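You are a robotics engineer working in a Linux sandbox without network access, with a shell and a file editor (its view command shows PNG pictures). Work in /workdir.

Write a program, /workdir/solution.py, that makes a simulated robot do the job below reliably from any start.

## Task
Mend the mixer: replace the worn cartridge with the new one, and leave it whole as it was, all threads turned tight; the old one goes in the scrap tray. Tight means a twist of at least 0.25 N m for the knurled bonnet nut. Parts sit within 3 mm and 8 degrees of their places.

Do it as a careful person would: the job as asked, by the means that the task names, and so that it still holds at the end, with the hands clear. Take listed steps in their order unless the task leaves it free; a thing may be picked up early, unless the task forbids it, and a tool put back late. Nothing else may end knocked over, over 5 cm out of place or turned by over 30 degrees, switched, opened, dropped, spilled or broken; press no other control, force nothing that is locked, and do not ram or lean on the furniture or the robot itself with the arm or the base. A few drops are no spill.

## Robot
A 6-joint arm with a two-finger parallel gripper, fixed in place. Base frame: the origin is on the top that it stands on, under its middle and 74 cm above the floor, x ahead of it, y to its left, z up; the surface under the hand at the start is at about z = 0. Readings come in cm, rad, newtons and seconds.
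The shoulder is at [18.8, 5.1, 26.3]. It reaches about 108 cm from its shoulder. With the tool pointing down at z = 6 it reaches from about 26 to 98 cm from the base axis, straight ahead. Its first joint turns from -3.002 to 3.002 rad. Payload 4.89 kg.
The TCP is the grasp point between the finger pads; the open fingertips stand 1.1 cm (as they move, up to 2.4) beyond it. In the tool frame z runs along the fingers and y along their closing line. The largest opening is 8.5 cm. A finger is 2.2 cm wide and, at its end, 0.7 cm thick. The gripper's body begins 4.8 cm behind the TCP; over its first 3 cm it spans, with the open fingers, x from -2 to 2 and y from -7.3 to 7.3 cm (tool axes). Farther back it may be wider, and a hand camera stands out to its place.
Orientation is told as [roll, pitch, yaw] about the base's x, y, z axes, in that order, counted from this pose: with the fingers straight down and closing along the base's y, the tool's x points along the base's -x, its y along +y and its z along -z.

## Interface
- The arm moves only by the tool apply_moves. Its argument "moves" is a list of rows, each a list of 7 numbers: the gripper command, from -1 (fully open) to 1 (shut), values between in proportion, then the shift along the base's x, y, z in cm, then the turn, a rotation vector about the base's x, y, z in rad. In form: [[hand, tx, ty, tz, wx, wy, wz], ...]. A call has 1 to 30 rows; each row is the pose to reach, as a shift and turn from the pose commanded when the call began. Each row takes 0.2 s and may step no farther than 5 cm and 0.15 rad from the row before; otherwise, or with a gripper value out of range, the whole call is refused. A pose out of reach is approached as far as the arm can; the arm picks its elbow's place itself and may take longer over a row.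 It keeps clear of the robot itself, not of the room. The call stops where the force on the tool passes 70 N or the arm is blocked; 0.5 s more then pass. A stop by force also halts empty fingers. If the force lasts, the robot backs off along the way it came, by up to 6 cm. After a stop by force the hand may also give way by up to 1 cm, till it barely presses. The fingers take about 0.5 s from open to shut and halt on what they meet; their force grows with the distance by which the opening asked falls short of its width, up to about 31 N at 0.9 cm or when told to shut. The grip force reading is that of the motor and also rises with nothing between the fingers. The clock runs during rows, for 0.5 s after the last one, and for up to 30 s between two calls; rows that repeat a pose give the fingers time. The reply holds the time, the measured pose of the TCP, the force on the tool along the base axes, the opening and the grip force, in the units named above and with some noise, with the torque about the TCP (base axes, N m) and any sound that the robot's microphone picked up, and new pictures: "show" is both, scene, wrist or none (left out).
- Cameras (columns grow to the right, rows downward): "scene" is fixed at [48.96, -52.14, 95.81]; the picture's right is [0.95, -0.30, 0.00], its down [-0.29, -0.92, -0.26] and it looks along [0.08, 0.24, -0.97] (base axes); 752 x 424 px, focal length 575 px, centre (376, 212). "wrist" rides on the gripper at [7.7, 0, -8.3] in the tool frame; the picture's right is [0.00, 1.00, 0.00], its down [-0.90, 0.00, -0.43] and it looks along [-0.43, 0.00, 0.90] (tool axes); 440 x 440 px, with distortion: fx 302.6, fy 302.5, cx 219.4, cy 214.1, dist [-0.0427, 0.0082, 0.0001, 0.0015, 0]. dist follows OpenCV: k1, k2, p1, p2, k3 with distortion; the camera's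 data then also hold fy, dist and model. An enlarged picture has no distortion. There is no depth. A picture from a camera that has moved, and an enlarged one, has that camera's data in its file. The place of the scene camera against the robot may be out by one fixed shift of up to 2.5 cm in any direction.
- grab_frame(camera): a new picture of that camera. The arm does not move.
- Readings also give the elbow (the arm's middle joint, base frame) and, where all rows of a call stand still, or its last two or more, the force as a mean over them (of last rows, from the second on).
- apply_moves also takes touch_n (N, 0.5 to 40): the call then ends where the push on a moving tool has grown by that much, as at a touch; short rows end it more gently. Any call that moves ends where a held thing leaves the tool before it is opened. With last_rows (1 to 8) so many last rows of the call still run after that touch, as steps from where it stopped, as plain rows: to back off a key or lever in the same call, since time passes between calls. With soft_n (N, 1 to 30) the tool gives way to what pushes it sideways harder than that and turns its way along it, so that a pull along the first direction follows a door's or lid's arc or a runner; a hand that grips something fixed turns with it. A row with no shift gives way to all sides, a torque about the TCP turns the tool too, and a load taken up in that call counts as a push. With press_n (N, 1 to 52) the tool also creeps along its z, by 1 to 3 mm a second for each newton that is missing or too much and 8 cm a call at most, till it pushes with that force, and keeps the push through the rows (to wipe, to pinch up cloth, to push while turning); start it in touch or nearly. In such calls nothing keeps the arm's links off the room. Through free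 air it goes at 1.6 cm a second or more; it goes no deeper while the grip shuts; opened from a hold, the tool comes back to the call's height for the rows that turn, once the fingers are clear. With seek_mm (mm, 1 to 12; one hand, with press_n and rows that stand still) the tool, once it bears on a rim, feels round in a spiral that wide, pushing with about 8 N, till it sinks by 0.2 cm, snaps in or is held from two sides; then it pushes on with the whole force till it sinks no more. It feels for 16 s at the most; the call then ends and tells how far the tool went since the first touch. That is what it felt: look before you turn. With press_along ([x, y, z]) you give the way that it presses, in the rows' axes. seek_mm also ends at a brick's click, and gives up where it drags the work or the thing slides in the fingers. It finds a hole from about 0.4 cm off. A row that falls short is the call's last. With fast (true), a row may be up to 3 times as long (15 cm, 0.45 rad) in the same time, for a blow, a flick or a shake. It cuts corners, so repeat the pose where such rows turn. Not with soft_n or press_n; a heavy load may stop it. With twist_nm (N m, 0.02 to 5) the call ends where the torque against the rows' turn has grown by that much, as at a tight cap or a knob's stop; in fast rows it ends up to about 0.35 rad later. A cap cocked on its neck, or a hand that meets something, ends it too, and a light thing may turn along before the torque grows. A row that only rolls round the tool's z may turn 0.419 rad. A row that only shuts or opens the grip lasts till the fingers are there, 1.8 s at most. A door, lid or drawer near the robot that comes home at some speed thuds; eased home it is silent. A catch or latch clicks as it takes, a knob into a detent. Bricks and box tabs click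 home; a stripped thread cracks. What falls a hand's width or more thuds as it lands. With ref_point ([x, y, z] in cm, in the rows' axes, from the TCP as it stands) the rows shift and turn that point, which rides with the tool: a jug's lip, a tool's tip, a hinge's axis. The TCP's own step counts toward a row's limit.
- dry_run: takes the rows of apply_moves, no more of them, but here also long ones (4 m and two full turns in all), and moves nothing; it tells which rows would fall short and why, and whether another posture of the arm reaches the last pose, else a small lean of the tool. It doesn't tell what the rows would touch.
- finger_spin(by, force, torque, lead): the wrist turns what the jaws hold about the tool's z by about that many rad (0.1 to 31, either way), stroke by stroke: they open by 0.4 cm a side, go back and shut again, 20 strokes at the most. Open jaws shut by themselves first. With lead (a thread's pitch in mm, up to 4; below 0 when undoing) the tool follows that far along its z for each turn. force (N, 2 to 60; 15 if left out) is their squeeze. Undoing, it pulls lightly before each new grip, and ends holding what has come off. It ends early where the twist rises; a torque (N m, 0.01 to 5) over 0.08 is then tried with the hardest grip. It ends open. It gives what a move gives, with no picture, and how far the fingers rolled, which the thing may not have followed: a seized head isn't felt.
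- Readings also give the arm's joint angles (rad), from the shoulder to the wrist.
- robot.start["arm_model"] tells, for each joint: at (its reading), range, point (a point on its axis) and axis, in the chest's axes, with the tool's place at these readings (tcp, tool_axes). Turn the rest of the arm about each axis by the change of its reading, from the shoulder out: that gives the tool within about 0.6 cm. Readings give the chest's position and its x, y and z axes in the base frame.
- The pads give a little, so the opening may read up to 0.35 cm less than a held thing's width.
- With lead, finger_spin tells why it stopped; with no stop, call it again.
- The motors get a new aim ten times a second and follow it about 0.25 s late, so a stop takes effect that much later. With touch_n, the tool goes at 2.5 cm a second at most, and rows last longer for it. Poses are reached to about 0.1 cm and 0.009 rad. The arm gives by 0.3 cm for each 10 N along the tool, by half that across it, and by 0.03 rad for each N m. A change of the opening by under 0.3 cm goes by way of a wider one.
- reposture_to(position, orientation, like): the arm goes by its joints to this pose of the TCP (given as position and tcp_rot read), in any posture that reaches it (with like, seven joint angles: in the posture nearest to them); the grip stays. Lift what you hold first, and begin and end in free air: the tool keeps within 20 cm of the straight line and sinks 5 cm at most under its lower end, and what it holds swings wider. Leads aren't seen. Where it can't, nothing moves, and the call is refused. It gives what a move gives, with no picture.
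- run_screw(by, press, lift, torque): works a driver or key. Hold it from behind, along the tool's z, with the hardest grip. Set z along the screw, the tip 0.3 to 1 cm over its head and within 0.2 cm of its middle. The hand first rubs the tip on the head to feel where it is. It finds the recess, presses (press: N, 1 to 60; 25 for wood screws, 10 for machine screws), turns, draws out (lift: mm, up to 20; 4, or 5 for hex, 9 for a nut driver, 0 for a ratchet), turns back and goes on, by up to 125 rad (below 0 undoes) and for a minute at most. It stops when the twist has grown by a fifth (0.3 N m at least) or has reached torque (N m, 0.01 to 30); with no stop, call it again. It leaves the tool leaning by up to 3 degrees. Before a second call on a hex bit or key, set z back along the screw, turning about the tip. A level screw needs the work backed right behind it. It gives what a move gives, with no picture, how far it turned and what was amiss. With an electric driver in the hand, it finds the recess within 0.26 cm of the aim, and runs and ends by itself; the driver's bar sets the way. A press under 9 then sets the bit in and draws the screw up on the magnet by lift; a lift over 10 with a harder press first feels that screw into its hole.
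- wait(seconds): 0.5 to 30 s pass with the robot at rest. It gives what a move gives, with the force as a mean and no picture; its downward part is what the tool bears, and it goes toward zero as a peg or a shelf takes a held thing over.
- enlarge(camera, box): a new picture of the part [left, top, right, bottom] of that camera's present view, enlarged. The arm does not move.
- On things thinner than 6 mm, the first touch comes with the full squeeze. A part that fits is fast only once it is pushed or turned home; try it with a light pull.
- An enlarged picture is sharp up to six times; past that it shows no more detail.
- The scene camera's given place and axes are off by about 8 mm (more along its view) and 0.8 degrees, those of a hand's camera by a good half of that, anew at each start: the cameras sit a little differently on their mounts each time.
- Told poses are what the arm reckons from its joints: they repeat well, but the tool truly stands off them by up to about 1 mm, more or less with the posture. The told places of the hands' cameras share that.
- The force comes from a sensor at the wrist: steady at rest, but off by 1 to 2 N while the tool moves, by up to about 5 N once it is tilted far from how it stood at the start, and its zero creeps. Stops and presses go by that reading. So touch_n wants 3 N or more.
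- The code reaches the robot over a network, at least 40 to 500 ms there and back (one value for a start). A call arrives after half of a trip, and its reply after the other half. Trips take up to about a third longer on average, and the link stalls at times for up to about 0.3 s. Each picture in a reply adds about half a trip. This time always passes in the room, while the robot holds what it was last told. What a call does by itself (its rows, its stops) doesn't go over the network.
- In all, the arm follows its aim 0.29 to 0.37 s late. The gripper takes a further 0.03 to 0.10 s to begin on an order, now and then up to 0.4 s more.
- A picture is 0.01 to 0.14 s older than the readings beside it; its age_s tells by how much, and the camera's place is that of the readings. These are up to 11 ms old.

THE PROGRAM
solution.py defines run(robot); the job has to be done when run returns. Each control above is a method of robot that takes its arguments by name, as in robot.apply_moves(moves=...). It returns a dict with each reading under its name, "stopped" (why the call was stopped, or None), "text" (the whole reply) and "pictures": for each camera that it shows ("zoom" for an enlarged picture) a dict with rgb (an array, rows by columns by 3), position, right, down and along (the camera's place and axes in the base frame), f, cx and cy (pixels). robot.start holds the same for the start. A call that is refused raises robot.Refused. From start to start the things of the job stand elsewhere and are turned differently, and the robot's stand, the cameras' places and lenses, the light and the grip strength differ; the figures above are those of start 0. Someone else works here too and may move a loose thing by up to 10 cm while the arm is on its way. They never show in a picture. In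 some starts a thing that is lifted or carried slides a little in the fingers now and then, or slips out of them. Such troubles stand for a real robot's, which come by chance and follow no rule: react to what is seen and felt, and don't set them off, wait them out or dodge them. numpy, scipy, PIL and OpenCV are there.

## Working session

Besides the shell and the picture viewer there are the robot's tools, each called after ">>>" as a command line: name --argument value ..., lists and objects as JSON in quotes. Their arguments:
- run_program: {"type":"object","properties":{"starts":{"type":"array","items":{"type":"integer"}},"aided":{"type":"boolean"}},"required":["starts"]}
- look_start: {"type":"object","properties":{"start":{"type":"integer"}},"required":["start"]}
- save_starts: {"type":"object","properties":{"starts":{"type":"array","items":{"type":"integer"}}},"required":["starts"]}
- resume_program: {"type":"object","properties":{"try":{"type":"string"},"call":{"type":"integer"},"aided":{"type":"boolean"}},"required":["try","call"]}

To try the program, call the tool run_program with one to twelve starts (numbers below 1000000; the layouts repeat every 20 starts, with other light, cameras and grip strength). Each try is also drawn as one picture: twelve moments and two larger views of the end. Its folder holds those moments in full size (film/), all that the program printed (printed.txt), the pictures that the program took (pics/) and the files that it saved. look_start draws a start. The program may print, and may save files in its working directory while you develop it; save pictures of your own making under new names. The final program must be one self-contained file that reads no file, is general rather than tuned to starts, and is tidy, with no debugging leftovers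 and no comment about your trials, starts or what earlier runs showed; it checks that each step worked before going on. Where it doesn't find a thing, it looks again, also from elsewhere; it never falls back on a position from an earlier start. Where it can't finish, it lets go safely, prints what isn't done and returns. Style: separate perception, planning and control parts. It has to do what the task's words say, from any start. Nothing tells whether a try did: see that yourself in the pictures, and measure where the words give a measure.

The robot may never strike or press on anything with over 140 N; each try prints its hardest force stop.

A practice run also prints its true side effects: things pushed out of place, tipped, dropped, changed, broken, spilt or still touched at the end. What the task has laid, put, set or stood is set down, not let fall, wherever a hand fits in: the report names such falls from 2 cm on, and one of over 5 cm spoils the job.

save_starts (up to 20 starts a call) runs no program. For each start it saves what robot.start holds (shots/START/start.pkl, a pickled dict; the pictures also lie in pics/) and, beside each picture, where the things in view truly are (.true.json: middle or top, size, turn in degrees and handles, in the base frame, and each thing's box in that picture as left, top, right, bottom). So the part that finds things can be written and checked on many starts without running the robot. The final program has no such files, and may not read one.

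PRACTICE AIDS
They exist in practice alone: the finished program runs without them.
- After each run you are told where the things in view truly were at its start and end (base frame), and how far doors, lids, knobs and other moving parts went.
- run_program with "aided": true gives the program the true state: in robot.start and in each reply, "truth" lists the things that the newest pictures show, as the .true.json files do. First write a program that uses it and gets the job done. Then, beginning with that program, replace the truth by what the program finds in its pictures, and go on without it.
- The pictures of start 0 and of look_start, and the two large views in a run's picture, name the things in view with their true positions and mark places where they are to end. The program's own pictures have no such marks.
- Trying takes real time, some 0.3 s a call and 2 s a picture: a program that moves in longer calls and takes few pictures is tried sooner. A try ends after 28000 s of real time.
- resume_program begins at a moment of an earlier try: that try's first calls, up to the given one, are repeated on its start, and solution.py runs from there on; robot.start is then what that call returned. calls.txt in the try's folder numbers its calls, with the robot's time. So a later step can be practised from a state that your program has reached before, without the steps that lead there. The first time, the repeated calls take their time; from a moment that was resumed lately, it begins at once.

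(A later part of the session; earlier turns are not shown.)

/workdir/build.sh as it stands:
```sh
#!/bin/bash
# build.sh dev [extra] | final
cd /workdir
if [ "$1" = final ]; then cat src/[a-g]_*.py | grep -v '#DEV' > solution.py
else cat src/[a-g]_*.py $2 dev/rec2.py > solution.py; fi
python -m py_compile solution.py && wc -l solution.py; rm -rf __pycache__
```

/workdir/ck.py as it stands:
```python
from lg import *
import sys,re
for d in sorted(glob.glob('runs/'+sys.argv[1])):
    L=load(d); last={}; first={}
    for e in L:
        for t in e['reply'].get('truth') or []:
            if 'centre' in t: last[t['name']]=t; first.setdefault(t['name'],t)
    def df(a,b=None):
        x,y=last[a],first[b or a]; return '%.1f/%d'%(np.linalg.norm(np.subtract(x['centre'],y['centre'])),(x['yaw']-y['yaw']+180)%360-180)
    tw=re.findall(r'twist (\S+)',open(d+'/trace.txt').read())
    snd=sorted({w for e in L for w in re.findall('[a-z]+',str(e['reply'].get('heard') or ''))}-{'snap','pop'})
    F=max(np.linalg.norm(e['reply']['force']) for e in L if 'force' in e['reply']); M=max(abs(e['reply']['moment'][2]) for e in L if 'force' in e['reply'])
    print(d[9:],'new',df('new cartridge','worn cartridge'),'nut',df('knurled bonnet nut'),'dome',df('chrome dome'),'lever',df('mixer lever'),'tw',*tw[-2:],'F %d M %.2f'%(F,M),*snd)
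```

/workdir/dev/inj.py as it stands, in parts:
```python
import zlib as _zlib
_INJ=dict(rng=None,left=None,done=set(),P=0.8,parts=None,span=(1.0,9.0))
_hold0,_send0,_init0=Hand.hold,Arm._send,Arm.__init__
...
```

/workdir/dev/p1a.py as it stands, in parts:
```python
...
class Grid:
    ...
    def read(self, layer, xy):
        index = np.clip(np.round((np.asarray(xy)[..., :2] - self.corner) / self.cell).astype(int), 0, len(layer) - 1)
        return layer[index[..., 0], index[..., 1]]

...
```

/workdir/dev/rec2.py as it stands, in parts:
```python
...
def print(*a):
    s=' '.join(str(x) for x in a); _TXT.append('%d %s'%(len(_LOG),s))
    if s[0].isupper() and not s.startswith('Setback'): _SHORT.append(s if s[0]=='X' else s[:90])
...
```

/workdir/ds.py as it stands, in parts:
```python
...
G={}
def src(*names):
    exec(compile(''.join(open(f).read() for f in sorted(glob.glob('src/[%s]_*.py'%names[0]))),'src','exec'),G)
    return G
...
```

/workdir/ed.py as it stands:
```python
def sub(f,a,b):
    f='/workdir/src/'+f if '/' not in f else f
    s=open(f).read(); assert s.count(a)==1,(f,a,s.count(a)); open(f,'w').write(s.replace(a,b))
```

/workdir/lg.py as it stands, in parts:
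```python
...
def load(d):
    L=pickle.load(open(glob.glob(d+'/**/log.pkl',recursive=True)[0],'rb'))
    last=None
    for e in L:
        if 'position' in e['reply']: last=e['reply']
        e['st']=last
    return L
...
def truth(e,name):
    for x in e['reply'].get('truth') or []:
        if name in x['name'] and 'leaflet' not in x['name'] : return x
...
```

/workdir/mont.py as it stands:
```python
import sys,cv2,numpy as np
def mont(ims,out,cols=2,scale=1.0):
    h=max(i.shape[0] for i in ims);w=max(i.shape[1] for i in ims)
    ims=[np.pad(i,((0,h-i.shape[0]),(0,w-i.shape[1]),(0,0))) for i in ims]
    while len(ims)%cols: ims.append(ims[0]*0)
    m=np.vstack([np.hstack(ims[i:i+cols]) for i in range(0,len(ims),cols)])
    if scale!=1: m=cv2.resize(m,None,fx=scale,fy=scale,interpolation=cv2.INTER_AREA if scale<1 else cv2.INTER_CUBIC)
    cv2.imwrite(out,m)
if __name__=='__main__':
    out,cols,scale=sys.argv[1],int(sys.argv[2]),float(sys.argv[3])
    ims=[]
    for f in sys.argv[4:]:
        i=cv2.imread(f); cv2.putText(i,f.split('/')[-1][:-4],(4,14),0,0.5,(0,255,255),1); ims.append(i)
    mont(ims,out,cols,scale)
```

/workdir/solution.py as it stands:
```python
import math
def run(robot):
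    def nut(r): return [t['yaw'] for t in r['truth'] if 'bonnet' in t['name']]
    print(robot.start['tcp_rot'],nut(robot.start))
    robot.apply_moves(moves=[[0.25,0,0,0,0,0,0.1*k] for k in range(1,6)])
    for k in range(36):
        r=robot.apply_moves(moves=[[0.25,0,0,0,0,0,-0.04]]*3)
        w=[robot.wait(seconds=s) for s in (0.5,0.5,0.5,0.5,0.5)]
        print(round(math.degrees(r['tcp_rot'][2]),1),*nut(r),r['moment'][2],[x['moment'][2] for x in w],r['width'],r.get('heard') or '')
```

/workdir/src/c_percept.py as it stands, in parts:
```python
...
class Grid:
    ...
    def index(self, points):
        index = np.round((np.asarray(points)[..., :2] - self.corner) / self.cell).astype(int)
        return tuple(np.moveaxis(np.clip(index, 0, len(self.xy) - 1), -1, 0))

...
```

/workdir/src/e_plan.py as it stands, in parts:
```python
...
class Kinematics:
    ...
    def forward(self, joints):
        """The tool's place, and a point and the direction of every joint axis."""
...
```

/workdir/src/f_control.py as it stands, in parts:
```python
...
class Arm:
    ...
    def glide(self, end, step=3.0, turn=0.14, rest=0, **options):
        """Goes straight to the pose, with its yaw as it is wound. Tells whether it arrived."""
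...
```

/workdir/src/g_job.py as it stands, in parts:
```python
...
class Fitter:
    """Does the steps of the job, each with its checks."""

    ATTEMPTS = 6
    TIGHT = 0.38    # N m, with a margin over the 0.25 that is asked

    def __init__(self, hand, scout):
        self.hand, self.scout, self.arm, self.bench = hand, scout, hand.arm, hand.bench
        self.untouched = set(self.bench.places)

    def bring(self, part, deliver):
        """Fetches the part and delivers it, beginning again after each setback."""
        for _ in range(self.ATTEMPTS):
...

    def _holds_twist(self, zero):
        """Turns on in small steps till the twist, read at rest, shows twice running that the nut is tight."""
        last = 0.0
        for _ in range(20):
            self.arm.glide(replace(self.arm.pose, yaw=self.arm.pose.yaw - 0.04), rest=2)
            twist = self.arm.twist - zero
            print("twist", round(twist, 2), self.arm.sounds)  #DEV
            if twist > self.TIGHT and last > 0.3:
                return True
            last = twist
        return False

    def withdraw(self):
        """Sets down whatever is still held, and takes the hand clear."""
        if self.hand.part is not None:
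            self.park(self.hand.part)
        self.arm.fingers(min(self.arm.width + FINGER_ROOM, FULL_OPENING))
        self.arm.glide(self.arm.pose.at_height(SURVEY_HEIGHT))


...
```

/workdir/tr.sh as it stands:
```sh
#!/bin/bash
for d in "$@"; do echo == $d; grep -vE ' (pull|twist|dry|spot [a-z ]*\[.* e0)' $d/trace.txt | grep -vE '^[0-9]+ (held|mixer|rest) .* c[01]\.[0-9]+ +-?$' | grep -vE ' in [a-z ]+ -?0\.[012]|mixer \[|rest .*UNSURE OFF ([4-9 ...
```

>>> resume_program --try "runs/019_start99" --call 253 --aided true

```text
start 99: the program ran to its end; ended at 735 s after 217 calls; force stops 0; side effects: mx nut is still touched; picture: runs/023_start99/film.png
truly, at the start (base frame, cm): new cartridge middle [55.5, -38.7, 3.3], turned -4.0 degrees; chrome dome middle [40.9, -24.2, 10.0], turned 10.0 degrees; mixer lever middle [41.4, -27.4, 12.8], turned 10.0 degrees; scrap tray top [63.9, -32.5, 0.4], turned -59.0 degrees; mixer leaflet middle [72.7, -15.5, 13.3], turned -41.0 degrees; fill valve leaflet middle [30.2, 25.9, 13.3], turned -45.0 degrees
truly, at the end (base frame, cm): new cartridge middle [40.9, -24.3, 10.0], turned 9.0 degrees; knurled bonnet nut middle [40.9, -24.2, 9.6], turned 69.0 degrees; chrome dome middle [41.4, -45.2, 1.2], turned 11.0 degrees; mixer lever middle [31.9, -38.7, 1.3], turned 10.0 degrees; worn cartridge middle [64.0, -32.4, 3.7], turned 10.0 degrees; scrap tray top [63.9, -32.5, 0.4], turned -59.0 degrees; scrap tray middle [63.9, -32.5, 1.3], turned -59.0 degrees; mixer leaflet middle [72.7, -15.5, 13.3], turned -41.0 degrees
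[0.003, 0.005, 1.726] [76.0]
120.6 98.0 -0.01 [0.03, -0.05, -0.06, -0.05, -0.02] 4.6 
118.0 95.0 0.03 [0.01, 0.03, 0.03, 0.02, 0.01] 4.6 
116.0 93.0 -0.08 [-0.08, 0.06, -0.08, 0.06, 0.02] 4.6 
113.5 91.0 -0.01 [-0.1, -0.08, 0.09, 0.02, 0.07] 4.6 
111.1 89.0 -0.04 [0.0, -0.03, 0.05, 0.06, 0.07] 4.6 
109.1 87.0 0.07 [0.07, -0.11, 0.01, -0.08, -0.04] 4.6 
106.6 84.0 0.1 [0.11, 0.11, 0.08, 0.02, 0.08] 4.6 
104.8 82.0 0.13 [-0.1, 0.17, -0.11, -0.06, 0.17] 4.6 
102.4 80.0 0.21 [0.11, 0.17, 0.01, -0.07, 0.24] 4.6 
100.0 78.0 0.03 [-0.03, -0.18, 0.05, 0.4, -0.17] 4.6 
98.0 76.0 0.39 [-0.1, 0.46, 0.44, 0.11, -0.1] 4.6 
96.1 74.0 0.41 [0.55, -0.08, 0.46, 0.27, -0.01] 4.6 
94.0 73.0 0.75 [0.15, 0.15, 0.4, 0.18, 0.37] 4.64 
91.7 72.0 0.56 [0.48, 0.53, 0.25, 0.36, 0.1] 4.64 
89.5 72.0 0.54 [0.26, 0.22, 0.03, 0.25, 0.38] 4.68 
87.1 72.0 0.54 [0.55, 0.33, 0.18, -0.06, 0.23] 4.68 
84.5 71.0 0.46 [0.12, -0.03, 0.12, 0.26, 0.14] 4.68 
82.0 71.0 0.27 [0.23, 0.17, -0.08, -0.13, -0.13] 4.68 
79.8 71.0 0.37 [0.04, -0.23, -0.04, -0.22, 0.06] 4.68 
77.5 71.0 0.15 [-0.05, -0.02, 0.18, -0.09, -0.4] 4.68 
74.7 71.0 0.1 [-0.28, -0.23, -0.39, -0.04, -0.32] 4.64 
72.6 71.0 -0.01 [-0.19, 0.15, -0.25, 0.03, -0.11] 4.64 
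70.9 71.0 0.53 [0.16, 0.23, 0.3, -0.01, 0.26] 4.6 
69.0 71.0 0.58 [0.38, 0.23, 0.38, 0.3, 0.19] 4.64 
66.4 71.0 0.59 [0.45, 0.29, 0.41, 0.17, 0.14] 4.64 
64.1 70.0 0.56 [0.19, 0.27, 0.26, 0.08, 0.07] 4.68 
61.6 70.0 0.47 [0.32, 0.19, 0.06, 0.14, 0.12] 4.68 
59.2 70.0 0.22 [0.15, 0.04, 0.15, 0.01, 0.04] 4.68 
57.2 70.0 0.3 [0.13, -0.01, -0.02, -0.05, 0.06] 4.68 
54.5 70.0 0.34 [-0.03, -0.07, -0.04, -0.23, 0.02] 4.68 
52.1 70.0 0.14 [-0.11, -0.03, -0.24, -0.26, -0.25] 4.68 
49.5 70.0 0.1 [-0.29, -0.14, -0.13, -0.29, -0.27] 4.64 
47.7 70.0 0.18 [0.2, 0.13, 0.13, 0.06, 0.01] 4.6 
46.0 70.0 0.49 [0.3, 0.24, 0.22, 0.13, 0.26] 4.64 
43.2 69.0 0.36 [0.38, 0.26, 0.28, 0.27, 0.26] 4.64 
41.5 69.0 0.55 [0.6, 0.2, 0.27, 0.15, 0.16] 4.68
```

```bash
cd /workdir && python - <<'E'
from lg import *
import re
R=[]
for d in sorted(glob.glob('runs/01[34589]*')):
    L=load(d); E=[e for e in L if '_holds_twist' in e['stack']]
    if E: R.append((round(np.median([e['reply']['finger_force'] for e in E])),d[-2:],' '.join(re.findall(r'twist (\S+)',open(d+'/trace.txt').read())[-9:])))
for r in sorted(R): print(*r)
E
```

```text
23 49 
25 50 0.18 0.4 0.45
25 51 0.45 0.38 0.36 0.34 0.21 0.16 0.15 0.45 0.4
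25 85 0.24 0.25 0.22 0.09 0.35 0.61
26 48 
27 53 0.09 0.57 0.45
27 55 0.36 0.38 0.37 0.26 0.1 0.06 0.28 0.62 0.55
27 59 0.29 0.38 0.08 0.4 0.43
30 60 0.57 0.59
30 66 0.32 0.18 0.08 -0.04 0.08 0.39 0.56
30 76 0.12 0.47 0.53
30 78 0.32 0.14 0.14 -0.04 0.44 0.49
30 84 0.12 0.33 0.21 0.05 0.22 0.55 0.27 0.31 0.58
30 92 0.53 0.46
31 63 0.04 0.13 0.52 0.49
31 80 0.33 0.41
31 81 0.24 0.04 0.06 0.2 0.37 0.39
31 89 0.23 0.18 0.39 0.68
32 43 
32 56 0.32 0.6
33 74 0.24 0.31 0.43
33 75 0.18 -0.15 0.37 0.54
34 40 
34 45 
34 99 0.27 0.19 0.25 0.14 0.35 0.39
35 57 0.37 0.12 0.11 0.21 0.46 0.61
35 62 0.21 0.02 0.08 -0.08 0.36 0.27 0.39 0.53
35 77 0.47 0.41
35 82 0.44 0.25 0.14 0.21 0.08 -0.11 0.53 0.54
35 86 0.18 0.65 0.63
36 88 0.08 0.32 0.49
38 46 
38 73 -0.07 0.37 0.58
38 83 0.32 -0.01 -0.11 0.6 0.81
39 52 0.17 0.04 0.27 0.5 0.17 0.29 0.4 0.33 0.74
40 41 0.39 0.43
40 64 -0.02 0.46 0.35 0.43
42 42 
42 47 
42 54 0.21 0.32 0.48
42 67 0.13 0.13 0.27 0.01 0.16 0.18 0.47 0.46
44 65 0.26 0.41 0.51
45 72 0.73 0.85
45 87 0.3 0.62 0.41
```

```bash
cd /workdir && python - <<'E'
from ed import sub
s=open('src/g_job.py').read()
a=s.index('    def _holds_twist('); b=s.index('    def withdraw')
s=s[:a]+'''    def _holds_twist(self, zero):
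        """Turns on in small steps till the twist, whose single readings scatter, has shown four times that it is tight."""
        shown = 0
        for _ in range(30):
            self.arm.glide(replace(self.arm.pose, yaw=self.arm.pose.yaw - 0.04), rest=2)
            shown += self.arm.twist - zero > self.TIGHT
            print("twist", round(self.arm.twist - zero, 2), self.arm.sounds)  #DEV
            if shown == 4:
                return True
        return False

'''+s[b:]
s=s.replace("TIGHT = 0.38 ","TIGHT = 0.35 ")
open('src/g_job.py','w').write(s)
sub('dev/inj.py',"P=0.8,parts=None,span=(1.0,9.0)","P=0.7,parts=None,span=None")
E
./build.sh dev dev/inj.py
```

```text
1928 solution.py
```

>>> run_program --starts '[120,121,122,123,124,125,126,127,128,129,130,134]' --aided true

```text
start 120: the program ran to its end; ended at 1073 s after 577 calls; force stops 0; side effects: none; picture: runs/024_start120/film.png
truly, at the start (base frame, cm): new cartridge middle [48.0, -21.9, 3.3], turned -80.0 degrees; chrome dome middle [55.0, -31.3, 10.0], turned 10.0 degrees; mixer lever middle [55.6, -34.5, 12.8], turned 10.0 degrees; scrap tray top [75.0, -40.5, 0.4], turned 24.0 degrees
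truly, at the end (base frame, cm): chrome dome middle [55.0, -31.3, 10.0], turned 11.0 degrees; mixer lever middle [55.5, -34.5, 12.8], turned 10.0 degrees; worn cartridge middle [75.2, -40.9, 3.7], turned 10.0 degrees; scrap tray top [75.5, -41.4, 0.4], turned 25.0 degrees; mixer leaflet middle [77.5, -11.6, 13.3], turned -46.0 degrees; scrap tray middle [75.5, -41.4, 1.3], turned 25.0 degrees
The mixer is mended. cpu 109

start 121: the program ran to its end; ended at 862 s after 496 calls; force stops 0; side effects: none; picture: runs/024_start121/film.png
truly, at the start (base frame, cm): new cartridge middle [23.0, -72.1, 3.3], turned 137.0 degrees; chrome dome middle [26.8, -51.0, 10.0], turned -35.0 degrees; mixer lever middle [24.9, -53.7, 12.8], turned -35.0 degrees; scrap tray top [31.8, -76.5, 0.4], turned -90.0 degrees
truly, at the end (base frame, cm): chrome dome middle [26.8, -51.0, 10.0], turned -41.0 degrees; mixer lever middle [24.9, -53.7, 12.7], turned -35.0 degrees; worn cartridge middle [32.0, -76.9, 3.7], turned 66.0 degrees; mixer leaflet middle [53.5, -60.5, 13.3], turned -104.0 degrees; scrap tray middle [31.8, -76.8, 1.3], turned -90.0 degrees
The mixer is mended. cpu 82

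start 122: the program ran to its end; ended at 373 s after 202 calls; force stops 0; side effects: none; picture: runs/024_start122/film.png
truly, at the start (base frame, cm): new cartridge middle [53.2, -23.6, 3.3], turned -84.0 degrees; chrome dome middle [44.4, -13.6, 10.0], turned 10.0 degrees; mixer lever middle [45.0, -16.8, 12.8], turned 10.0 degrees; scrap tray top [67.8, -23.3, 0.4], turned 139.0 degrees; fill valve leaflet middle [33.7, 36.5, 13.3], turned -45.0 degrees; mixer leaflet middle [66.0, 4.9, 13.3], turned -39.0 degrees
truly, at the end (base frame, cm): new cartridge middle [53.2, -23.6, 3.3], turned -84.0 degrees; knurled bonnet nut middle [33.8, -23.5, 2.4], turned -170.0 degrees; chrome dome middle [48.8, -37.6, 1.2], turned 10.0 degrees; mixer lever middle [39.4, -34.6, 1.3], turned 10.0 degrees; worn cartridge middle [44.4, -13.7, 10.1], turned 10.0 degrees; scrap tray top [67.8, -23.3, 0.4], turned 139.0 degrees
Stopped, since too many setbacks with the nut. Not done: undo the bonnet nut; put the worn cpu 34

start 123: the program ran to its end; ended at 1018 s after 573 calls; force stops 0; side effects: none; picture: runs/024_start123/film.png
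truly, at the start (base frame, cm): new cartridge middle [10.0, -31.3, 3.3], turned -26.0 degrees; chrome dome middle [26.8, -36.0, 10.0], turned -35.0 degrees; mixer lever middle [24.9, -38.7, 12.8], turned -35.0 degrees; scrap tray top [38.4, -39.4, 0.4], turned 81.0 degrees; scrap tray middle [38.4, -39.4, 1.3], turned 81.0 degrees
truly, at the end (base frame, cm): chrome dome middle [26.8, -36.0, 10.2], turned -38.0 degrees; mixer lever middle [24.9, -38.7, 12.8], turned -35.0 degrees; worn cartridge middle [40.3, -39.6, 2.2], turned -168.0 degrees; scrap tray top [38.4, -39.4, 0.4], turned 81.0 degrees; scrap tray middle [38.4, -39.4, 1.3], turned 81.0 degrees; mixer leaflet middle [57.0, -50.6, 13.3], turned -89.0 degrees
The mixer is mended. cpu 164

start 124: the program ran to its end; ended at 1213 s after 598 calls; force stops 0; side effects: mx worn was dropped, not set down; mx nut was dropped, not set down; mx cartridge was dropped, not set down; picture: runs/024_start124/film.png
truly, at the start (base frame, cm): new cartridge middle [54.8, -22.8, 3.3], turned -162.0 degrees; chrome dome middle [44.4, -27.7, 10.0], turned 10.0 degrees; mixer lever middle [45.0, -30.9, 12.8], turned 10.0 degrees; scrap tray top [59.8, -36.9, 0.4], turned 153.0 degrees; mixer leaflet middle [67.6, -9.6, 13.3], turned -49.0 degrees; fill valve leaflet middle [33.7, 22.4, 13.3], turned -45.0 degrees
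truly, at the end (base frame, cm): chrome dome middle [44.4, -27.7, 10.0], turned 12.0 degrees; mixer lever middle [44.9, -30.9, 12.7], turned 10.0 degrees; worn cartridge middle [59.8, -36.9, 3.7], turned -14.0 degrees; scrap tray top [59.8, -36.9, 0.4], turned 153.0 degrees; scrap tray middle [59.8, -36.9, 1.3], turned 153.0 degrees; mixer leaflet middle [68.3, -8.7, 13.3], turned -49.0 degrees
The mixer is mended. cpu 186

start 125: the program ran to its end; ended at 773 s after 445 calls; force stops 0; side effects: none; picture: runs/024_start125/film.png
truly, at the start (base frame, cm): new cartridge middle [59.0, -19.5, 3.3], turned 88.0 degrees; chrome dome middle [47.9, -10.0, 10.0], turned 10.0 degrees; mixer lever middle [48.5, -13.2, 12.8], turned 10.0 degrees; scrap tray top [69.5, -24.5, 0.4], turned -45.0 degrees; mixer leaflet middle [79.3, -3.9, 13.3], turned -60.0 degrees; scrap tray middle [69.5, -24.5, 1.3], turned -45.0 degrees
truly, at the end (base frame, cm): chrome dome middle [47.9, -10.0, 10.0], turned -4.0 degrees; mixer lever middle [48.5, -13.2, 12.8], turned 10.0 degrees; worn cartridge middle [69.4, -24.5, 3.7], turned 10.0 degrees; scrap tray top [69.5, -24.5, 0.4], turned -45.0 degrees; mixer leaflet middle [79.3, -3.9, 13.3], turned -60.0 degrees; scrap tray middle [69.5, -24.5, 1.3], turned -45.0 degrees
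The mixer is mended. cpu 70

start 126: the program ran to its end; ended at 983 s after 541 calls; force stops 0; side effects: mx dome was dropped, not set down; mx nut was dropped, not set down; mx lever was dropped, not set down; picture: runs/024_start126/film.png
truly, at the start (base frame, cm): new cartridge middle [57.8, -32.7, 3.3], turned -174.0 degrees; chrome dome middle [47.9, -24.2, 10.0], turned 10.0 degrees; mixer lever middle [48.5, -27.4, 12.8], turned 10.0 degrees; scrap tray top [69.5, -38.7, 0.4], turned -45.0 degrees; mixer leaflet middle [67.8, -8.0, 13.3], turned -47.0 degrees; scrap tray middle [69.5, -38.7, 1.3], turned -45.0 degrees
truly, at the end (base frame, cm): chrome dome middle [47.9, -24.2, 10.0], turned -7.0 degrees; mixer lever middle [48.5, -27.4, 12.8], turned 10.0 degrees; worn cartridge middle [69.5, -38.7, 3.7], turned 11.0 degrees; scrap tray top [69.5, -38.7, 0.4], turned -45.0 degrees; mixer leaflet middle [67.8, -8.0, 13.3], turned -47.0 degrees; scrap tray middle [69.5, -38.7, 1.3], turned -45.0 degrees
The mixer is mended. cpu 103

start 127: the program ran to its end; ended at 1616 s after 718 calls; force stops 0; side effects: mx worn was dropped, not set down; picture: runs/024_start127/film.png
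truly, at the start (base frame, cm): new cartridge middle [63.5, -15.8, 3.3], turned -74.0 degrees; chrome dome middle [55.0, -24.2, 10.0], turned 10.0 degrees; mixer lever middle [55.6, -27.4, 12.8], turned 10.0 degrees; scrap tray top [69.1, -30.8, 0.4], turned 4.0 degrees; fill valve leaflet middle [44.3, 25.9, 13.3], turned -45.0 degrees
truly, at the end (base frame, cm): chrome dome middle [55.0, -24.2, 10.0], turned 10.0 degrees; mixer lever middle [55.6, -27.4, 12.8], turned 11.0 degrees; worn cartridge middle [69.0, -30.8, 3.7], turned 10.0 degrees; scrap tray top [69.1, -30.8, 0.4], turned 4.0 degrees; scrap tray middle [69.1, -30.8, 1.3], turned 4.0 degrees; mixer leaflet middle [80.3, -7.6, 13.3], turned -41.0 degrees
The mixer is mended. cpu 231

start 128: the program ran to its end; ended at 1117 s after 515 calls; force stops 0; side effects: none; picture: runs/024_start128/film.png
truly, at the start (base frame, cm): new cartridge middle [39.3, 4.2, 3.3], turned -74.0 degrees; chrome dome middle [40.9, -10.0, 10.0], turned 10.0 degrees; mixer lever middle [41.4, -13.2, 12.8], turned 10.0 degrees; scrap tray top [62.4, -24.5, 0.4], turned -45.0 degrees
truly, at the end (base frame, cm): chrome dome middle [40.9, -10.0, 10.0], turned 10.0 degrees; mixer lever middle [41.5, -13.2, 12.8], turned 12.0 degrees; worn cartridge middle [62.4, -24.5, 3.7], turned 10.0 degrees; scrap tray top [62.4, -24.5, 0.4], turned -45.0 degrees; mixer leaflet middle [67.3, 3.5, 13.3], turned -50.0 degrees; scrap tray middle [62.4, -24.5, 1.3], turned -45.0 degrees
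The mixer is mended. cpu 192

start 129: the program ran to its end; ended at 733 s after 402 calls; force stops 0; side effects: none; picture: runs/024_start129/film.png
truly, at the start (base frame, cm): new cartridge middle [49.7, -26.5, 3.3], turned 30.0 degrees; chrome dome middle [40.9, -10.0, 10.0], turned 10.0 degrees; mixer lever middle [41.4, -13.2, 12.8], turned 10.0 degrees; scrap tray top [54.1, -9.4, 0.4], turned -164.0 degrees
truly, at the end (base frame, cm): chrome dome middle [40.9, -10.0, 10.0], turned 10.0 degrees; mixer lever middle [41.4, -13.3, 12.7], turned 10.0 degrees; worn cartridge middle [54.1, -7.7, 2.1], turned -61.0 degrees; scrap tray top [54.1, -9.4, 0.4], turned -164.0 degrees; scrap tray middle [54.1, -9.4, 1.3], turned -164.0 degrees; mixer leaflet middle [66.7, 5.0, 13.3], turned -46.0 degrees
The mixer is mended. cpu 108

start 130: the program ran to its end; ended at 1322 s after 736 calls; force stops 0; side effects: none; picture: runs/024_start130/film.png
truly, at the start (base frame, cm): new cartridge middle [61.8, -34.1, 3.3], turned -119.0 degrees; chrome dome middle [55.0, -17.1, 10.0], turned 10.0 degrees; mixer lever middle [55.6, -20.3, 12.8], turned 10.0 degrees; scrap tray top [72.4, -27.2, 0.4], turned -113.0 degrees
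truly, at the end (base frame, cm): chrome dome middle [55.0, -17.1, 10.0], turned 144.0 degrees; mixer lever middle [55.6, -20.3, 12.8], turned 10.0 degrees; worn cartridge middle [72.2, -27.3, 2.2], turned -2.0 degrees; scrap tray top [72.4, -27.2, 0.4], turned -113.0 degrees; mixer leaflet middle [81.6, -5.5, 13.3], turned -34.0 degrees; scrap tray middle [72.4, -27.2, 1.3], turned -113.0 degrees
The mixer is mended. cpu 235

start 134: the program ran to its end; ended at 765 s after 458 calls; force stops 0; side effects: none; picture: runs/024_start134/film.png
truly, at the start (base frame, cm): new cartridge middle [64.1, -31.5, 3.3], turned 55.0 degrees; chrome dome middle [47.9, -31.3, 10.0], turned 10.0 degrees; mixer lever middle [48.5, -34.5, 12.8], turned 10.0 degrees; scrap tray top [53.3, -43.1, 0.4], turned -5.0 degrees
truly, at the end (base frame, cm): chrome dome middle [47.9, -31.3, 10.0], turned 10.0 degrees; mixer lever middle [48.6, -34.4, 12.8], turned 11.0 degrees; worn cartridge middle [54.5, -43.8, 3.7], turned 70.0 degrees; scrap tray top [53.3, -43.1, 0.4], turned -5.0 degrees; scrap tray middle [53.3, -43.1, 1.3], turned -5.0 degrees; mixer leaflet middle [77.8, -19.4, 13.3], turned -49.0 degrees
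The mixer is mended. cpu 102
```

```bash
cd /workdir; ./tr.sh runs/024_start{122,123,124,127,130} | grep -v 'slipped \.\|mended\|rest worn.*OFF 0\.[345]' | cut -c1-115; python ck.py '024*' 2>&1 | cut -c1-90
```

```text
== runs/024_start122
67 held dome [-0. 0.03 2.8 ] yaw -80.0 sl 0.2 e0.53 c0.95 OFF 0.1 true [44.4, -13.6, 13.9] tilt 5
72 held dome [-0. -0.07 2.81] yaw -80.0 sl 0.2 e0.47 c0.95 UNSURE OFF 0.1 true [48.8, -37.6, 17.5] tilt 5
129 rest nut [ 29.98 -23.74 2.3 ] yaw 24.9 sl 89.9 e0.17 c0.24 UNSURE OFF 3.5 true [27.2, -23.7, 0.8] tilt 180
145 righting 179 [ 27.6 -24.2 2.7] [130. -30. 60.]
168 righting 90 [ 33.6 -22.8 3.5] [280. -30. 60.]
169 nut: the arm did not arrive (it fell short).
176 righting 90 [ 33.6 -22.8 3.5] [280. -30. 60.]
177 nut: the arm did not arrive (it fell short).
184 righting 90 [ 33.7 -22.8 3.5] [280. -30. 60.]
185 nut: the arm did not arrive (it fell short).
192 righting 90 [ 33.6 -22.8 3.5] [280. -30. 60.]
193 nut: the arm did not arrive (it fell short).
200 righting 90 [ 33.6 -22.8 3.5] [280. -30. 60.]
201 nut: the arm did not arrive (it fell short).
201 Stopped, since too many setbacks with the nut. Not done: undo the bonnet nut; put the worn cartridge in the scr
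== runs/024_start123
57 inj dome [ 26.8 -35.9 18.6] 0.1
127 inj nut [ 22.2 -39. 18.8] 5.5
170 inj worn cartridge [ 26.8 -36. 22.8] 0.0
269 inj nut [ 10.8 -46.6 9.4] 19.2
287 nut: the fingers shut to 3.2 cm and not to 4.6 cm.
333 in nut 0.43 []
438 inj lever [ 34.8 -24.7 18.8] 13.9
456 ventures [38.5 -9. 27.6]
462 righting 179 [ 37.5 -11.9 3.7] [360. 0. 70.]
462 ventures [ 37.5 -11.9 27.6]
486 righting 179 [ 37.8 -20.1 3.5] [ 28. -30. 60.]
512 righting 90 [ 12.5 -42.1 3.3] [238. -10. 70.]
553 in lever 1.15 []
557 in lever 1.1 []
561 in lever 1.05 []
== runs/024_start124
57 inj dome [ 44.4 -27.7 18.5] 0.0
127 inj nut [ 44. -22.1 18.8] 5.6
136 righting 22 [ 44.3 -27.1 11.9] [103. 20. 0.]
195 inj worn cartridge [ 59.9 -36.6 18.9] 17.9
232 held worn [0. 0.06 5.82] yaw -79.8 sl 0.3 e0.40 c0.97 UNSURE 
269 inj new cartridge [ 48.8 -25.6 20.3] 4.8
275 mixer new c [ 44.43 -27.68 6.62] yaw -80.4 sl 0.2 e0.41 c0.44 UNSURE OFF 19.7 true [60.2, -19.1, 1.9] tilt 90
299 righting 89 [ 61.7 -19. 3.4] [178. 0. 70.]
300 ventures [ 61.7 -19. 29.6]
305 new cartridge: the fingers met something on their way down.
315 righting 89 [ 61.7 -19. 3.4] [178. 0. 70.]
315 ventures [ 61.7 -19. 29.6]
320 new cartridge: the fingers met something on their way down.
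330 righting 90 [ 61.6 -19. 3.3] [179. 0. 70.]
330 ventures [ 61.6 -19. 29.6]
380 in new cartridge 2.71 []
418 inj nut [ 43.8 -19.3 18.5] 8.4
425 rest nut [ 42.42 -16.39 2.3 ] yaw 136.7 sl 90.9 e0.15 c0.55 UNSURE OFF 1.8 true [43.4, -14.9, 0.8] tilt 0
537 inj dome [ 30.4 -30. 13.1] 14.2
== runs/024_start127
41 inj lever [ 49.5 -24.6 18.9] 5.5
48 mixer lever [ 55.34 -24.04 11.13] yaw -133.0 sl 59.6 e0.46 c0.94 UNSURE OFF 10.3 true [46.4, -25.9, 1.3] tilt 18
54 rest lever [ 44.7 -23.09 2.28] yaw -46.2 sl 178.8 e0.47 c0.78 UNSURE OFF 0.7 true [46.4, -25.9, 1.3] tilt 180
69 righting 179 [ 44.1 -23.5 3.5] [ 29. -30. 60.]
87 righting 177 [ 44.2 -24.1 3.6] [ 23. -30. 60.]
101 rest lever [ 46.26 -21.96 2.26] yaw -84.3 sl 177.9 e0.65 c0.97 OFF 0.3 true [46.6, -25.2, 1.3] tilt 180
102 righting 178 [ 45.5 -22. 3.5] [ 6. -30. 60.]
125 righting 91 [ 37.1 -22.4 3.4] [ 35. -10. 70.]
259 inj nut [ 52.6 -13.1 18.7] 11.4
267 rest nut [56.61 -9.48 2.28] yaw -64.2 sl 87.8 e0.30 c0.02 UNSURE -
284 righting 179 [50.1 2.4 2.7] [ 85. -30. 60.]
314 righting 90 [ 52.3 -10.2 3.6] [235. -10. 70.]
379 inj worn cartridge [ 68.9 -30.6 9. ] 15.4
428 in new cartridge 2.71 []
461 inj nut [ 54.9 -24.3 17.1] 0.0
587 inj lever [ 36.1 -23.1 18.8] 18.9
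610 rest lever [ 31.86 -18.03 2.32] yaw 131.2 sl 178.8 e0.69 c0.98 OFF 0.4 true [29.9, -15.5, 1.3] tilt 180
611 righting 179 [ 32.3 -17.9 3.6] [199. -20. 70.]
630 righting 179 [ 31.5 -17.1 3.5] [417. -30. 60.]
655 righting 91 [ 36.1 -27.1 3.4] [296. -10. 70.]
706 in lever 1.67 []
== runs/024_start130
41 inj lever [ 49.6 -17.8 18.8] 5.5
48 mixer lever [ 55.13 -16.51 10.93] yaw -139.7 sl 58.9 e0.31 c0.94 UNSURE OFF 27.3 true [51.6, -44.8, 1.5] tilt 90
69 righting 90 [ 54.1 -42.6 3.7] [324. -10. 70.]
105 held lever [ 0.39 -0.27 3.2 ] yaw -22.3 sl 17.3 e0.18 c0.75 UNSURE OFF 1.9 true [39.4, -21.9, 1.0] tilt 9
144 inj dome [ 49.5 -28.8 18.7] 13.0
151 rest dome [ 4.859e+01 -2.540e+01 2.000e-02] yaw 3.2 sl 0.4 e0.42 c0.91 UNSURE OFF 0.2 true [48.7, -25.2, 1.2] t
166 righting 179 [ 48.1 -25.1 2.9] [ -3. -30. 60.]
178 held dome [-0.09 0.04 0.59] yaw 178.4 sl 89.7 e0.74 c0.73 OFF 0.3 true [48.5, -30.9, 10.4] tilt 90
191 righting 89 [ 48.4 -30.6 3.5] [297. -40. 50.]
292 inj nut [ 46.9 -15.6 18.7] 8.2
367 ventures [31.5 5.4 27.6]
413 inj worn cartridge [ 60. -19.9 18.8] 5.8
589 inj dome [ 53.2 -21. 18.5] 4.4
596 mixer dome [ 55.08 -17.06 8.74] yaw -80.0 sl 0.1 e0.46 c0.11 UNSURE OFF 12.1 true [48.9, -23.1, 1.5] tilt 173
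618 righting 177 [ 48.3 -23. 2.9] [ -2. -30. 60.]
640 righting 89 [ 49.5 -31. 3.8] [292. -20. 70.]
705 inj lever [ 35.9 -21.7 9.6] 19.7
start120 new 0.1/0 nut 0.0/-42 dome 0.0/1 lever 0.1/0 tw 0.45 0.52 F 13 M 0.61 thud
start121 new 0.1/3 nut 0.0/40 dome 0.0/-6 lever 0.1/0 tw 0.73 0.56 F 12 M 0.73 thud
start122 new 14.9/-94 nut 16.2/-180 dome 25.9/0 lever 21.9/0 tw F 13 M 0.32 thud
start123 new 0.1/1 nut 0.0/65 dome 0.2/-3 lever 0.0/0 tw 0.65 0.58 F 12 M 0.80 thud
start124 new 0.1/2 nut 0.0/92 dome 0.0/2 lever 0.1/0 tw 0.26 0.44 F 12 M 0.57 thud
start125 new 0.1/0 nut 0.0/-110 dome 0.0/-14 lever 0.0/0 tw 0.71 0.49 F 12 M 0.72 thud
start126 new 0.1/0 nut 0.0/102 dome 0.0/-17 lever 0.0/0 tw -0.03 0.37 F 11 M 0.55 thud
start127 new 0.1/0 nut 0.0/-126 dome 0.0/0 lever 0.0/1 tw 0.36 0.4 F 10 M 0.51 thud
start128 new 0.1/0 nut 0.0/-83 dome 0.0/0 lever 0.1/2 tw 0.4 0.4 F 19 M 0.44 thud
start129 new 0.1/2 nut 0.0/175 dome 0.0/0 lever 0.1/0 tw 0.61 0.76 F 15 M 0.76 thud
start130 new 0.1/0 nut 0.0/69 dome 0.0/134 lever 0.0/0 tw 0.59 0.59 F 11 M 0.75 thud
start134 new 0.1/0 nut 0.0/63 dome 0.0/0 lever 0.1/1 tw 0.49 0.72 F 13 M 0.73 thud
```

```bash
cd /workdir && python - <<'E'
from lg import *
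def tt(L,a,b,name):
    for i in range(a,b):
        e=L[i]; r=e['reply']; t=truth(e,name) or {}
        if 'position' in r: print(i,'/'.join(e['stack'][-6:-3]),*r['position'],'r',*np.degrees(r['tcp_rot'][1:]).round(),'Fz',r['force'][2],'w',r['width'],(r['stopped'] or '')[18:36],r.get('heard') or '',t.get('centre'),t.get('tilt'),t.get('foot_top_z',[''])[0])
L=load('runs/024_start122'); tt(L,165,169,'bonnet'); print(L[168]['kw']['moves'][-1],len(L[168]['kw']['moves']),L[168]['reply']['text'][:200],L[168]['reply']['joint angles'])
L=load('runs/024_start127'); tt(L,73,81,'lever'); tt(L,91,98,'lever')
L=load('runs/024_start123'); I=[i for i,e in enumerate(L) if 'insert' in e['stack'] and 380<i<440]; tt(L,I[0],I[-1]+3,'dome')
E
grep -E '^(4[0-3]|55|56|57)[0-9] ' runs/024_start123/trace.txt | cut -c1-110
```

```text
165 near/_close_ups/roll 33.87 -23.5 20.59 r 0.0 10.0 Fz 0.9 w 8.51   [33.8, -23.5, 2.4] 90 -0.5
168 travel/move/try_move 33.72 -23.02 11.01 r -21.0 -53.0 Fz 0.8 w 6.42   [33.8, -23.5, 2.4] 90 -0.5
[-0.5058823529411764, -0.2448845978894525, 0.6767736255171997, -13.573592400937974, -0.3300046846018927, -0.47749563975868925, -1.5324354031246528] 12 time: 328.5
position: [33.72, -23.02, 11.01]
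tcp_rot: [-0.005, -0.37, -0.929]
force: [-0.1, -0.4, 0.8]
moment: [0.04, 0.02, 0.0]
width: 6.42
finger_force: 0.0
joint angles: [-1.121, 0.154, 0.0, 2.775, [-1.121, 0.154, 0.0, 2.775, 3.293, 1.506, -0.18]
73 run/bring/fetch 44.09 -23.46 3.51 r -30.0 29.0 Fz 1.1 w 5.61   [46.4, -25.9, 1.3] 180 0.0
74 pick_up/grasp/squeeze 44.09 -23.47 3.53 r -30.0 29.0 Fz 1.3 w 3.84   [46.4, -25.9, 1.2] 179 -0.1
75 pick_up/grasp/squeeze 44.08 -23.47 3.55 r -30.0 29.0 Fz 2.5 w 3.8   [46.3, -25.9, 1.2] 179 -0.1
76 pick_up/move/try_move 44.07 -23.42 4.97 r -30.0 29.0 Fz 0.2 w 3.8   [46.3, -25.8, 2.7] 179 1.3
78 travel/move/try_move 44.04 -23.39 19.46 r -30.0 29.0 Fz 1.0 w 2.44 the held thing lef  [46.4, -26.8, 1.3] 180 0.0
79 fetch/park/travel 44.04 -23.38 19.46 r -30.0 29.0 Fz 0.9 w 2.44   [46.4, -26.8, 1.3] 180 0.0
91 pick_up/move/try_move 44.23 -24.08 5.02 r -30.0 23.0 Fz -0.5 w 3.8   [46.4, -26.7, 2.7] 180 1.5
93 travel/move/try_move 44.24 -24.07 12.83 r -30.0 23.0 Fz 1.3 w 2.44   [46.6, -25.2, 1.3] 180 0.0
94 fetch/park/travel 44.25 -24.08 12.83 r -30.0 23.0 Fz 1.0 w 2.44   [46.6, -25.2, 1.3] 180 0.0
97 travel/move/try_move 46.19 -26.79 18.49 r -0.0 23.0 Fz -0.4 w 8.53   [46.6, -25.2, 1.3] 180 0.0
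407 insert/move/try_move 26.87 -35.84 15.35 r -0.0 55.0 Fz -0.5 w 5.12   [26.8, -35.9, 14.2] 0 13.0
408 run/run/bring 26.85 -35.95 15.37 r 0.0 55.0 Fz -0.7 w 5.12   [26.8, -36.0, 14.2] 0 13.0
409 run/run/bring 26.99 -35.93 15.32 r 0.0 56.0 Fz -0.4 w 5.12   [26.9, -35.9, 14.2] 1 13.0
410 run/run/bring 26.85 -35.97 15.4 r 0.0 55.0 Fz -0.6 w 5.12   [26.8, -36.0, 14.3] 1 13.0
411 fit/insert/try_move 26.83 -35.98 11.16 r 0.0 55.0 Fz 3.8 w 5.12  snap [26.8, -36.0, 10.0] 0 8.8
412 fit/insert/try_move 26.83 -35.98 11.16 r 0.0 55.0 Fz 0.5 w 5.12 the force on the t  [26.8, -36.0, 10.0] 0 8.8
413 bring/fit/release 26.83 -35.98 11.16 r 0.0 55.0 Fz -0.2 w 6.97   [26.8, -36.0, 10.0] 0 8.8
414 release/move/try_move 26.87 -35.91 16.15 r 0.0 55.0 Fz -0.3 w 6.97   [26.8, -36.0, 10.0] 0 8.8
407 held dome [0.09 0.03 2.17] yaw -125.0 sl 0.5 e0.89 c0.98  
413 in dome 0.19 ['snap']
420 mixer dome [ 26.83 -35.98   8.87] yaw -124.7 sl 0.2 e0.69 c0.99  
426 rest lever [ 3.805e+01 -2.022e+01 -1.000e-02] yaw -94.4 sl 0.5 e0.78 c0.96  
438 inj lever [ 34.8 -24.7  18.8] 13.9
439 Setback with the lever: it slipped out of the fingers.
553 in lever 1.15 []
554 held lever [-0.   -0.01  2.62] yaw -123.8 sl 0.3 e0.85 c0.94  
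557 in lever 1.1 []
558 held lever [ 0.02 -0.03  2.65] yaw -123.2 sl 0.3 e0.88 c0.94  
561 in lever 1.05 []
562 held lever [ 0.03 -0.    2.66] yaw -120.2 sl 0.3 e0.91 c0.94  
565 in lever -0.07 ['snap']
572 mixer lever [ 26.82 -35.98  11.51] yaw -124.7 sl 0.1 e0.81 c0.94  
572 The mixer is mended.
```

```bash
cd /workdir && cat >> lg.py <<'E'
def tt(L,a,b,*names):
    for i in range(a,min(b,len(L))):
        e=L[i]; r=e['reply']; T=[truth(e,n) or {} for n in names]
        if 'position' in r: print(i,'/'.join([s for s in e['stack'] if s not in('run','bring','g','_send','glide','try_move')][-2:]),*r['position'],'r',*np.degrees(r['tcp_rot']).round(1),'F',*r['force'],'w',r['width'],(r['stopped'] or '')[22:30],r.get('heard') or '',*[(*t.get('centre',[]),t.get('yaw'),t.get('tilt')) for t in T])
E
python - <<'E'
from lg import *
L=load('runs/024_start123'); last=None
for i in range(410,len(L)):
    t=truth(L[i],'dome')
    if t and (t['centre'][2],t['yaw'])!=last: last=(t['centre'][2],t['yaw']); print(i,t['centre'],t['yaw'],t['tilt'],L[i]['reply'].get('heard'))
tt(L,552,567,'lever','dome')
E
```

```text
410 [26.8, -36.0, 14.3] -35.0 1 None
411 [26.8, -36.0, 10.0] -35.0 0 snap
480 [26.8, -36.3, 11.0] -31.0 16 pop
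559 [26.8, -36.3, 11.0] -32.0 14 None
563 [26.8, -36.0, 10.2] -38.0 0 snap
552 fit/insert 26.84 -36.08 15.29 r 0.2 0.2 -125.4 F -0.1 -1.0 0.9 w 3.81  force o  (25.0, -38.7, 14.0, -33.0, 0) (26.8, -36.3, 11.0, -31.0, 16)
554 insert/move 26.84 -36.07 15.34 r 0.2 0.2 -125.4 F -0.7 -0.9 -0.9 w 3.81   (25.0, -38.7, 14.0, -33.0, 0) (26.8, -36.3, 11.0, -31.0, 16)
555 insert/seek 26.77 -36.11 15.25 r 0.0 0.2 -126.3 F 1.3 1.1 0.0 w 3.81 ank and   (24.9, -38.7, 13.9, -34.0, 0) (26.8, -36.3, 11.0, -31.0, 15)
556 fit/insert 26.79 -36.12 15.22 r -0.1 0.2 -126.2 F 0.2 -0.6 -0.1 w 3.81 force on  (25.0, -38.7, 13.9, -34.0, 1) (26.8, -36.3, 11.0, -31.0, 15)
558 insert/move 26.82 -36.1 15.28 r 0.0 -0.2 -122.5 F 1.8 -0.8 -1.6 w 3.81   (25.2, -38.8, 13.9, -30.0, 0) (26.8, -36.3, 11.0, -31.0, 15)
559 insert/seek 26.82 -36.08 15.22 r 0.0 -0.4 -123.2 F -0.4 -1.8 -0.2 w 3.81 ank and   (25.1, -38.8, 13.9, -31.0, 0) (26.8, -36.3, 11.0, -32.0, 14)
560 fit/insert 26.82 -36.11 15.2 r -0.1 0.2 -123.2 F -1.0 -0.7 0.3 w 3.81 force on  (25.1, -38.8, 13.8, -31.0, 1) (26.8, -36.3, 11.0, -32.0, 14)
562 insert/move 26.82 -36.11 15.3 r -0.1 0.2 -128.2 F 0.7 -1.0 -1.5 w 3.81   (24.9, -38.7, 13.9, -36.0, 1) (26.9, -36.3, 11.0, -32.0, 14)
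563 insert/seek 26.83 -36.06 14.09 r -0.2 -0.5 -127.1 F 0.0 -0.4 0.7 w 3.81 ank and  snap (24.9, -38.7, 12.8, -35.0, 0) (26.8, -36.0, 10.2, -38.0, 0)
564 fit/insert 26.82 -36.06 14.09 r -0.2 -0.3 -127.2 F 0.6 -0.3 1.4 w 3.81 force on  (24.9, -38.7, 12.8, -35.0, 0) (26.8, -36.0, 10.2, -38.0, 0)
565 release/fingers 26.82 -36.06 14.09 r -0.2 -0.3 -127.2 F 0.4 -0.4 0.4 w 5.61   (24.9, -38.7, 12.8, -35.0, 0) (26.8, -36.0, 10.2, -38.0, 0)
566 release/move 26.82 -36.05 19.11 r 0.0 0.0 -127.1 F 0.0 -0.7 -0.6 w 5.61   (24.9, -38.7, 12.8, -35.0, 0) (26.8, -36.0, 10.2, -38.0, 0)
```

```bash
cd /workdir && python - <<'E'
from ds import *
src('a-g')
L=load('runs/024_start123'); tt(L,463,482,'lever')
K=G['Kinematics'](L[0]['reply'])
for i in (476,477,480): print(i,K.forward(np.array(L[i]['st']['joint angles']))[1][3:].round(1).tolist())
E
ls runs/024_start123/film | head -20
```

```text
463 grasp/<genexpr> 37.45 -11.95 15.65 r 0.2 0.0 0.4 F -0.6 -0.7 0.2 w 5.64   (38.6, -8.9, 1.3, -22.0, 180)
464 grasp/<genexpr> 37.42 -11.9 3.72 r 0.2 -0.1 0.4 F -0.1 -0.7 0.2 w 5.64   (38.6, -8.9, 1.3, -22.0, 180)
465 grasp/settle 37.46 -11.93 3.71 r -0.2 0.1 0.0 F 0.4 -0.1 0.5 w 5.64   (38.6, -8.9, 1.3, -22.0, 180)
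466 squeeze/fingers 37.48 -11.95 3.72 r -0.2 0.1 0.0 F -0.1 -0.3 0.4 w 3.84   (38.6, -9.0, 1.3, -22.0, 180)
467 squeeze/fingers 37.48 -11.94 3.74 r -0.2 0.1 0.0 F 0.0 -0.2 1.0 w 3.81   (38.6, -9.0, 1.3, -22.0, 180)
468 pick_up/move 37.46 -11.93 5.18 r -0.2 0.1 0.0 F 0.1 -0.4 -1.6 w 3.81   (38.6, -8.9, 2.7, -22.0, 180)
470 travel/move 37.44 -11.93 33.88 r -0.2 0.1 0.0 F -0.6 -0.4 -1.5 w 3.81   (38.6, -8.9, 31.4, -22.0, 180)
471 travel/move 35.18 -21.38 33.91 r 0.3 69.9 -149.2 F 0.7 1.3 -4.0 w 3.81   (38.3, -23.0, 31.9, 161.0, 110)
473 set_down/move 35.24 -21.37 8.84 r -0.5 70.2 -149.9 F 0.9 1.3 -3.0 w 3.81   (38.4, -23.0, 6.9, 161.0, 110)
474 park/set_down 35.27 -21.33 6.01 r -0.5 70.2 -149.9 F 0.3 0.7 -3.1 w 3.81   (38.4, -22.9, 4.1, 161.0, 110)
475 park/set_down 35.24 -21.34 4.84 r 0.3 70.3 -149.2 F 0.5 0.5 -1.4 w 3.81  force o  (38.4, -23.0, 2.9, 161.0, 110)
476 release/fingers 35.24 -21.34 4.84 r -0.9 70.0 -150.3 F 0.5 0.2 -2.4 w 5.55   (39.9, -22.7, 1.3, -154.0, 180)
477 release/move 31.16 -23.68 6.63 r -0.7 69.9 -150.3 F 1.0 1.1 -2.3 w 5.61   (39.9, -22.7, 1.3, -154.0, 180)
480 travel/move 31.14 -23.65 15.88 r -0.8 69.8 -150.4 F 0.7 0.9 -2.5 w 8.53  pop (39.9, -22.7, 1.3, -154.0, 180)
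481 travel/move 38.54 -22.8 18.54 r 0.0 0.2 -149.9 F -0.7 -0.9 -0.3 w 8.53   (39.9, -22.7, 1.3, -154.0, 180)
476 [[3.8, -24.7, 60.9], [3.6, -26.4, 21.7], [16.3, -27.8, 21.7], [23.7, -28.1, 9.7]]
477 [[1.6, -21.9, 62.5], [0.3, -27.8, 23.8], [12.6, -30.6, 23.8], [19.7, -30.4, 11.5]]
480 [[4.4, -9.8, 67.7], [0.3, -27.8, 33.1], [12.6, -30.6, 33.1], [19.6, -30.4, 20.8]]
00_0s.png
01_35s.png
02_71s.png
03_108s.png
04_161s.png
05_232s.png
06_343s.png
07_472s.png
08_657s.png
09_777s.png
10_912s.png
11_1018s.png
```

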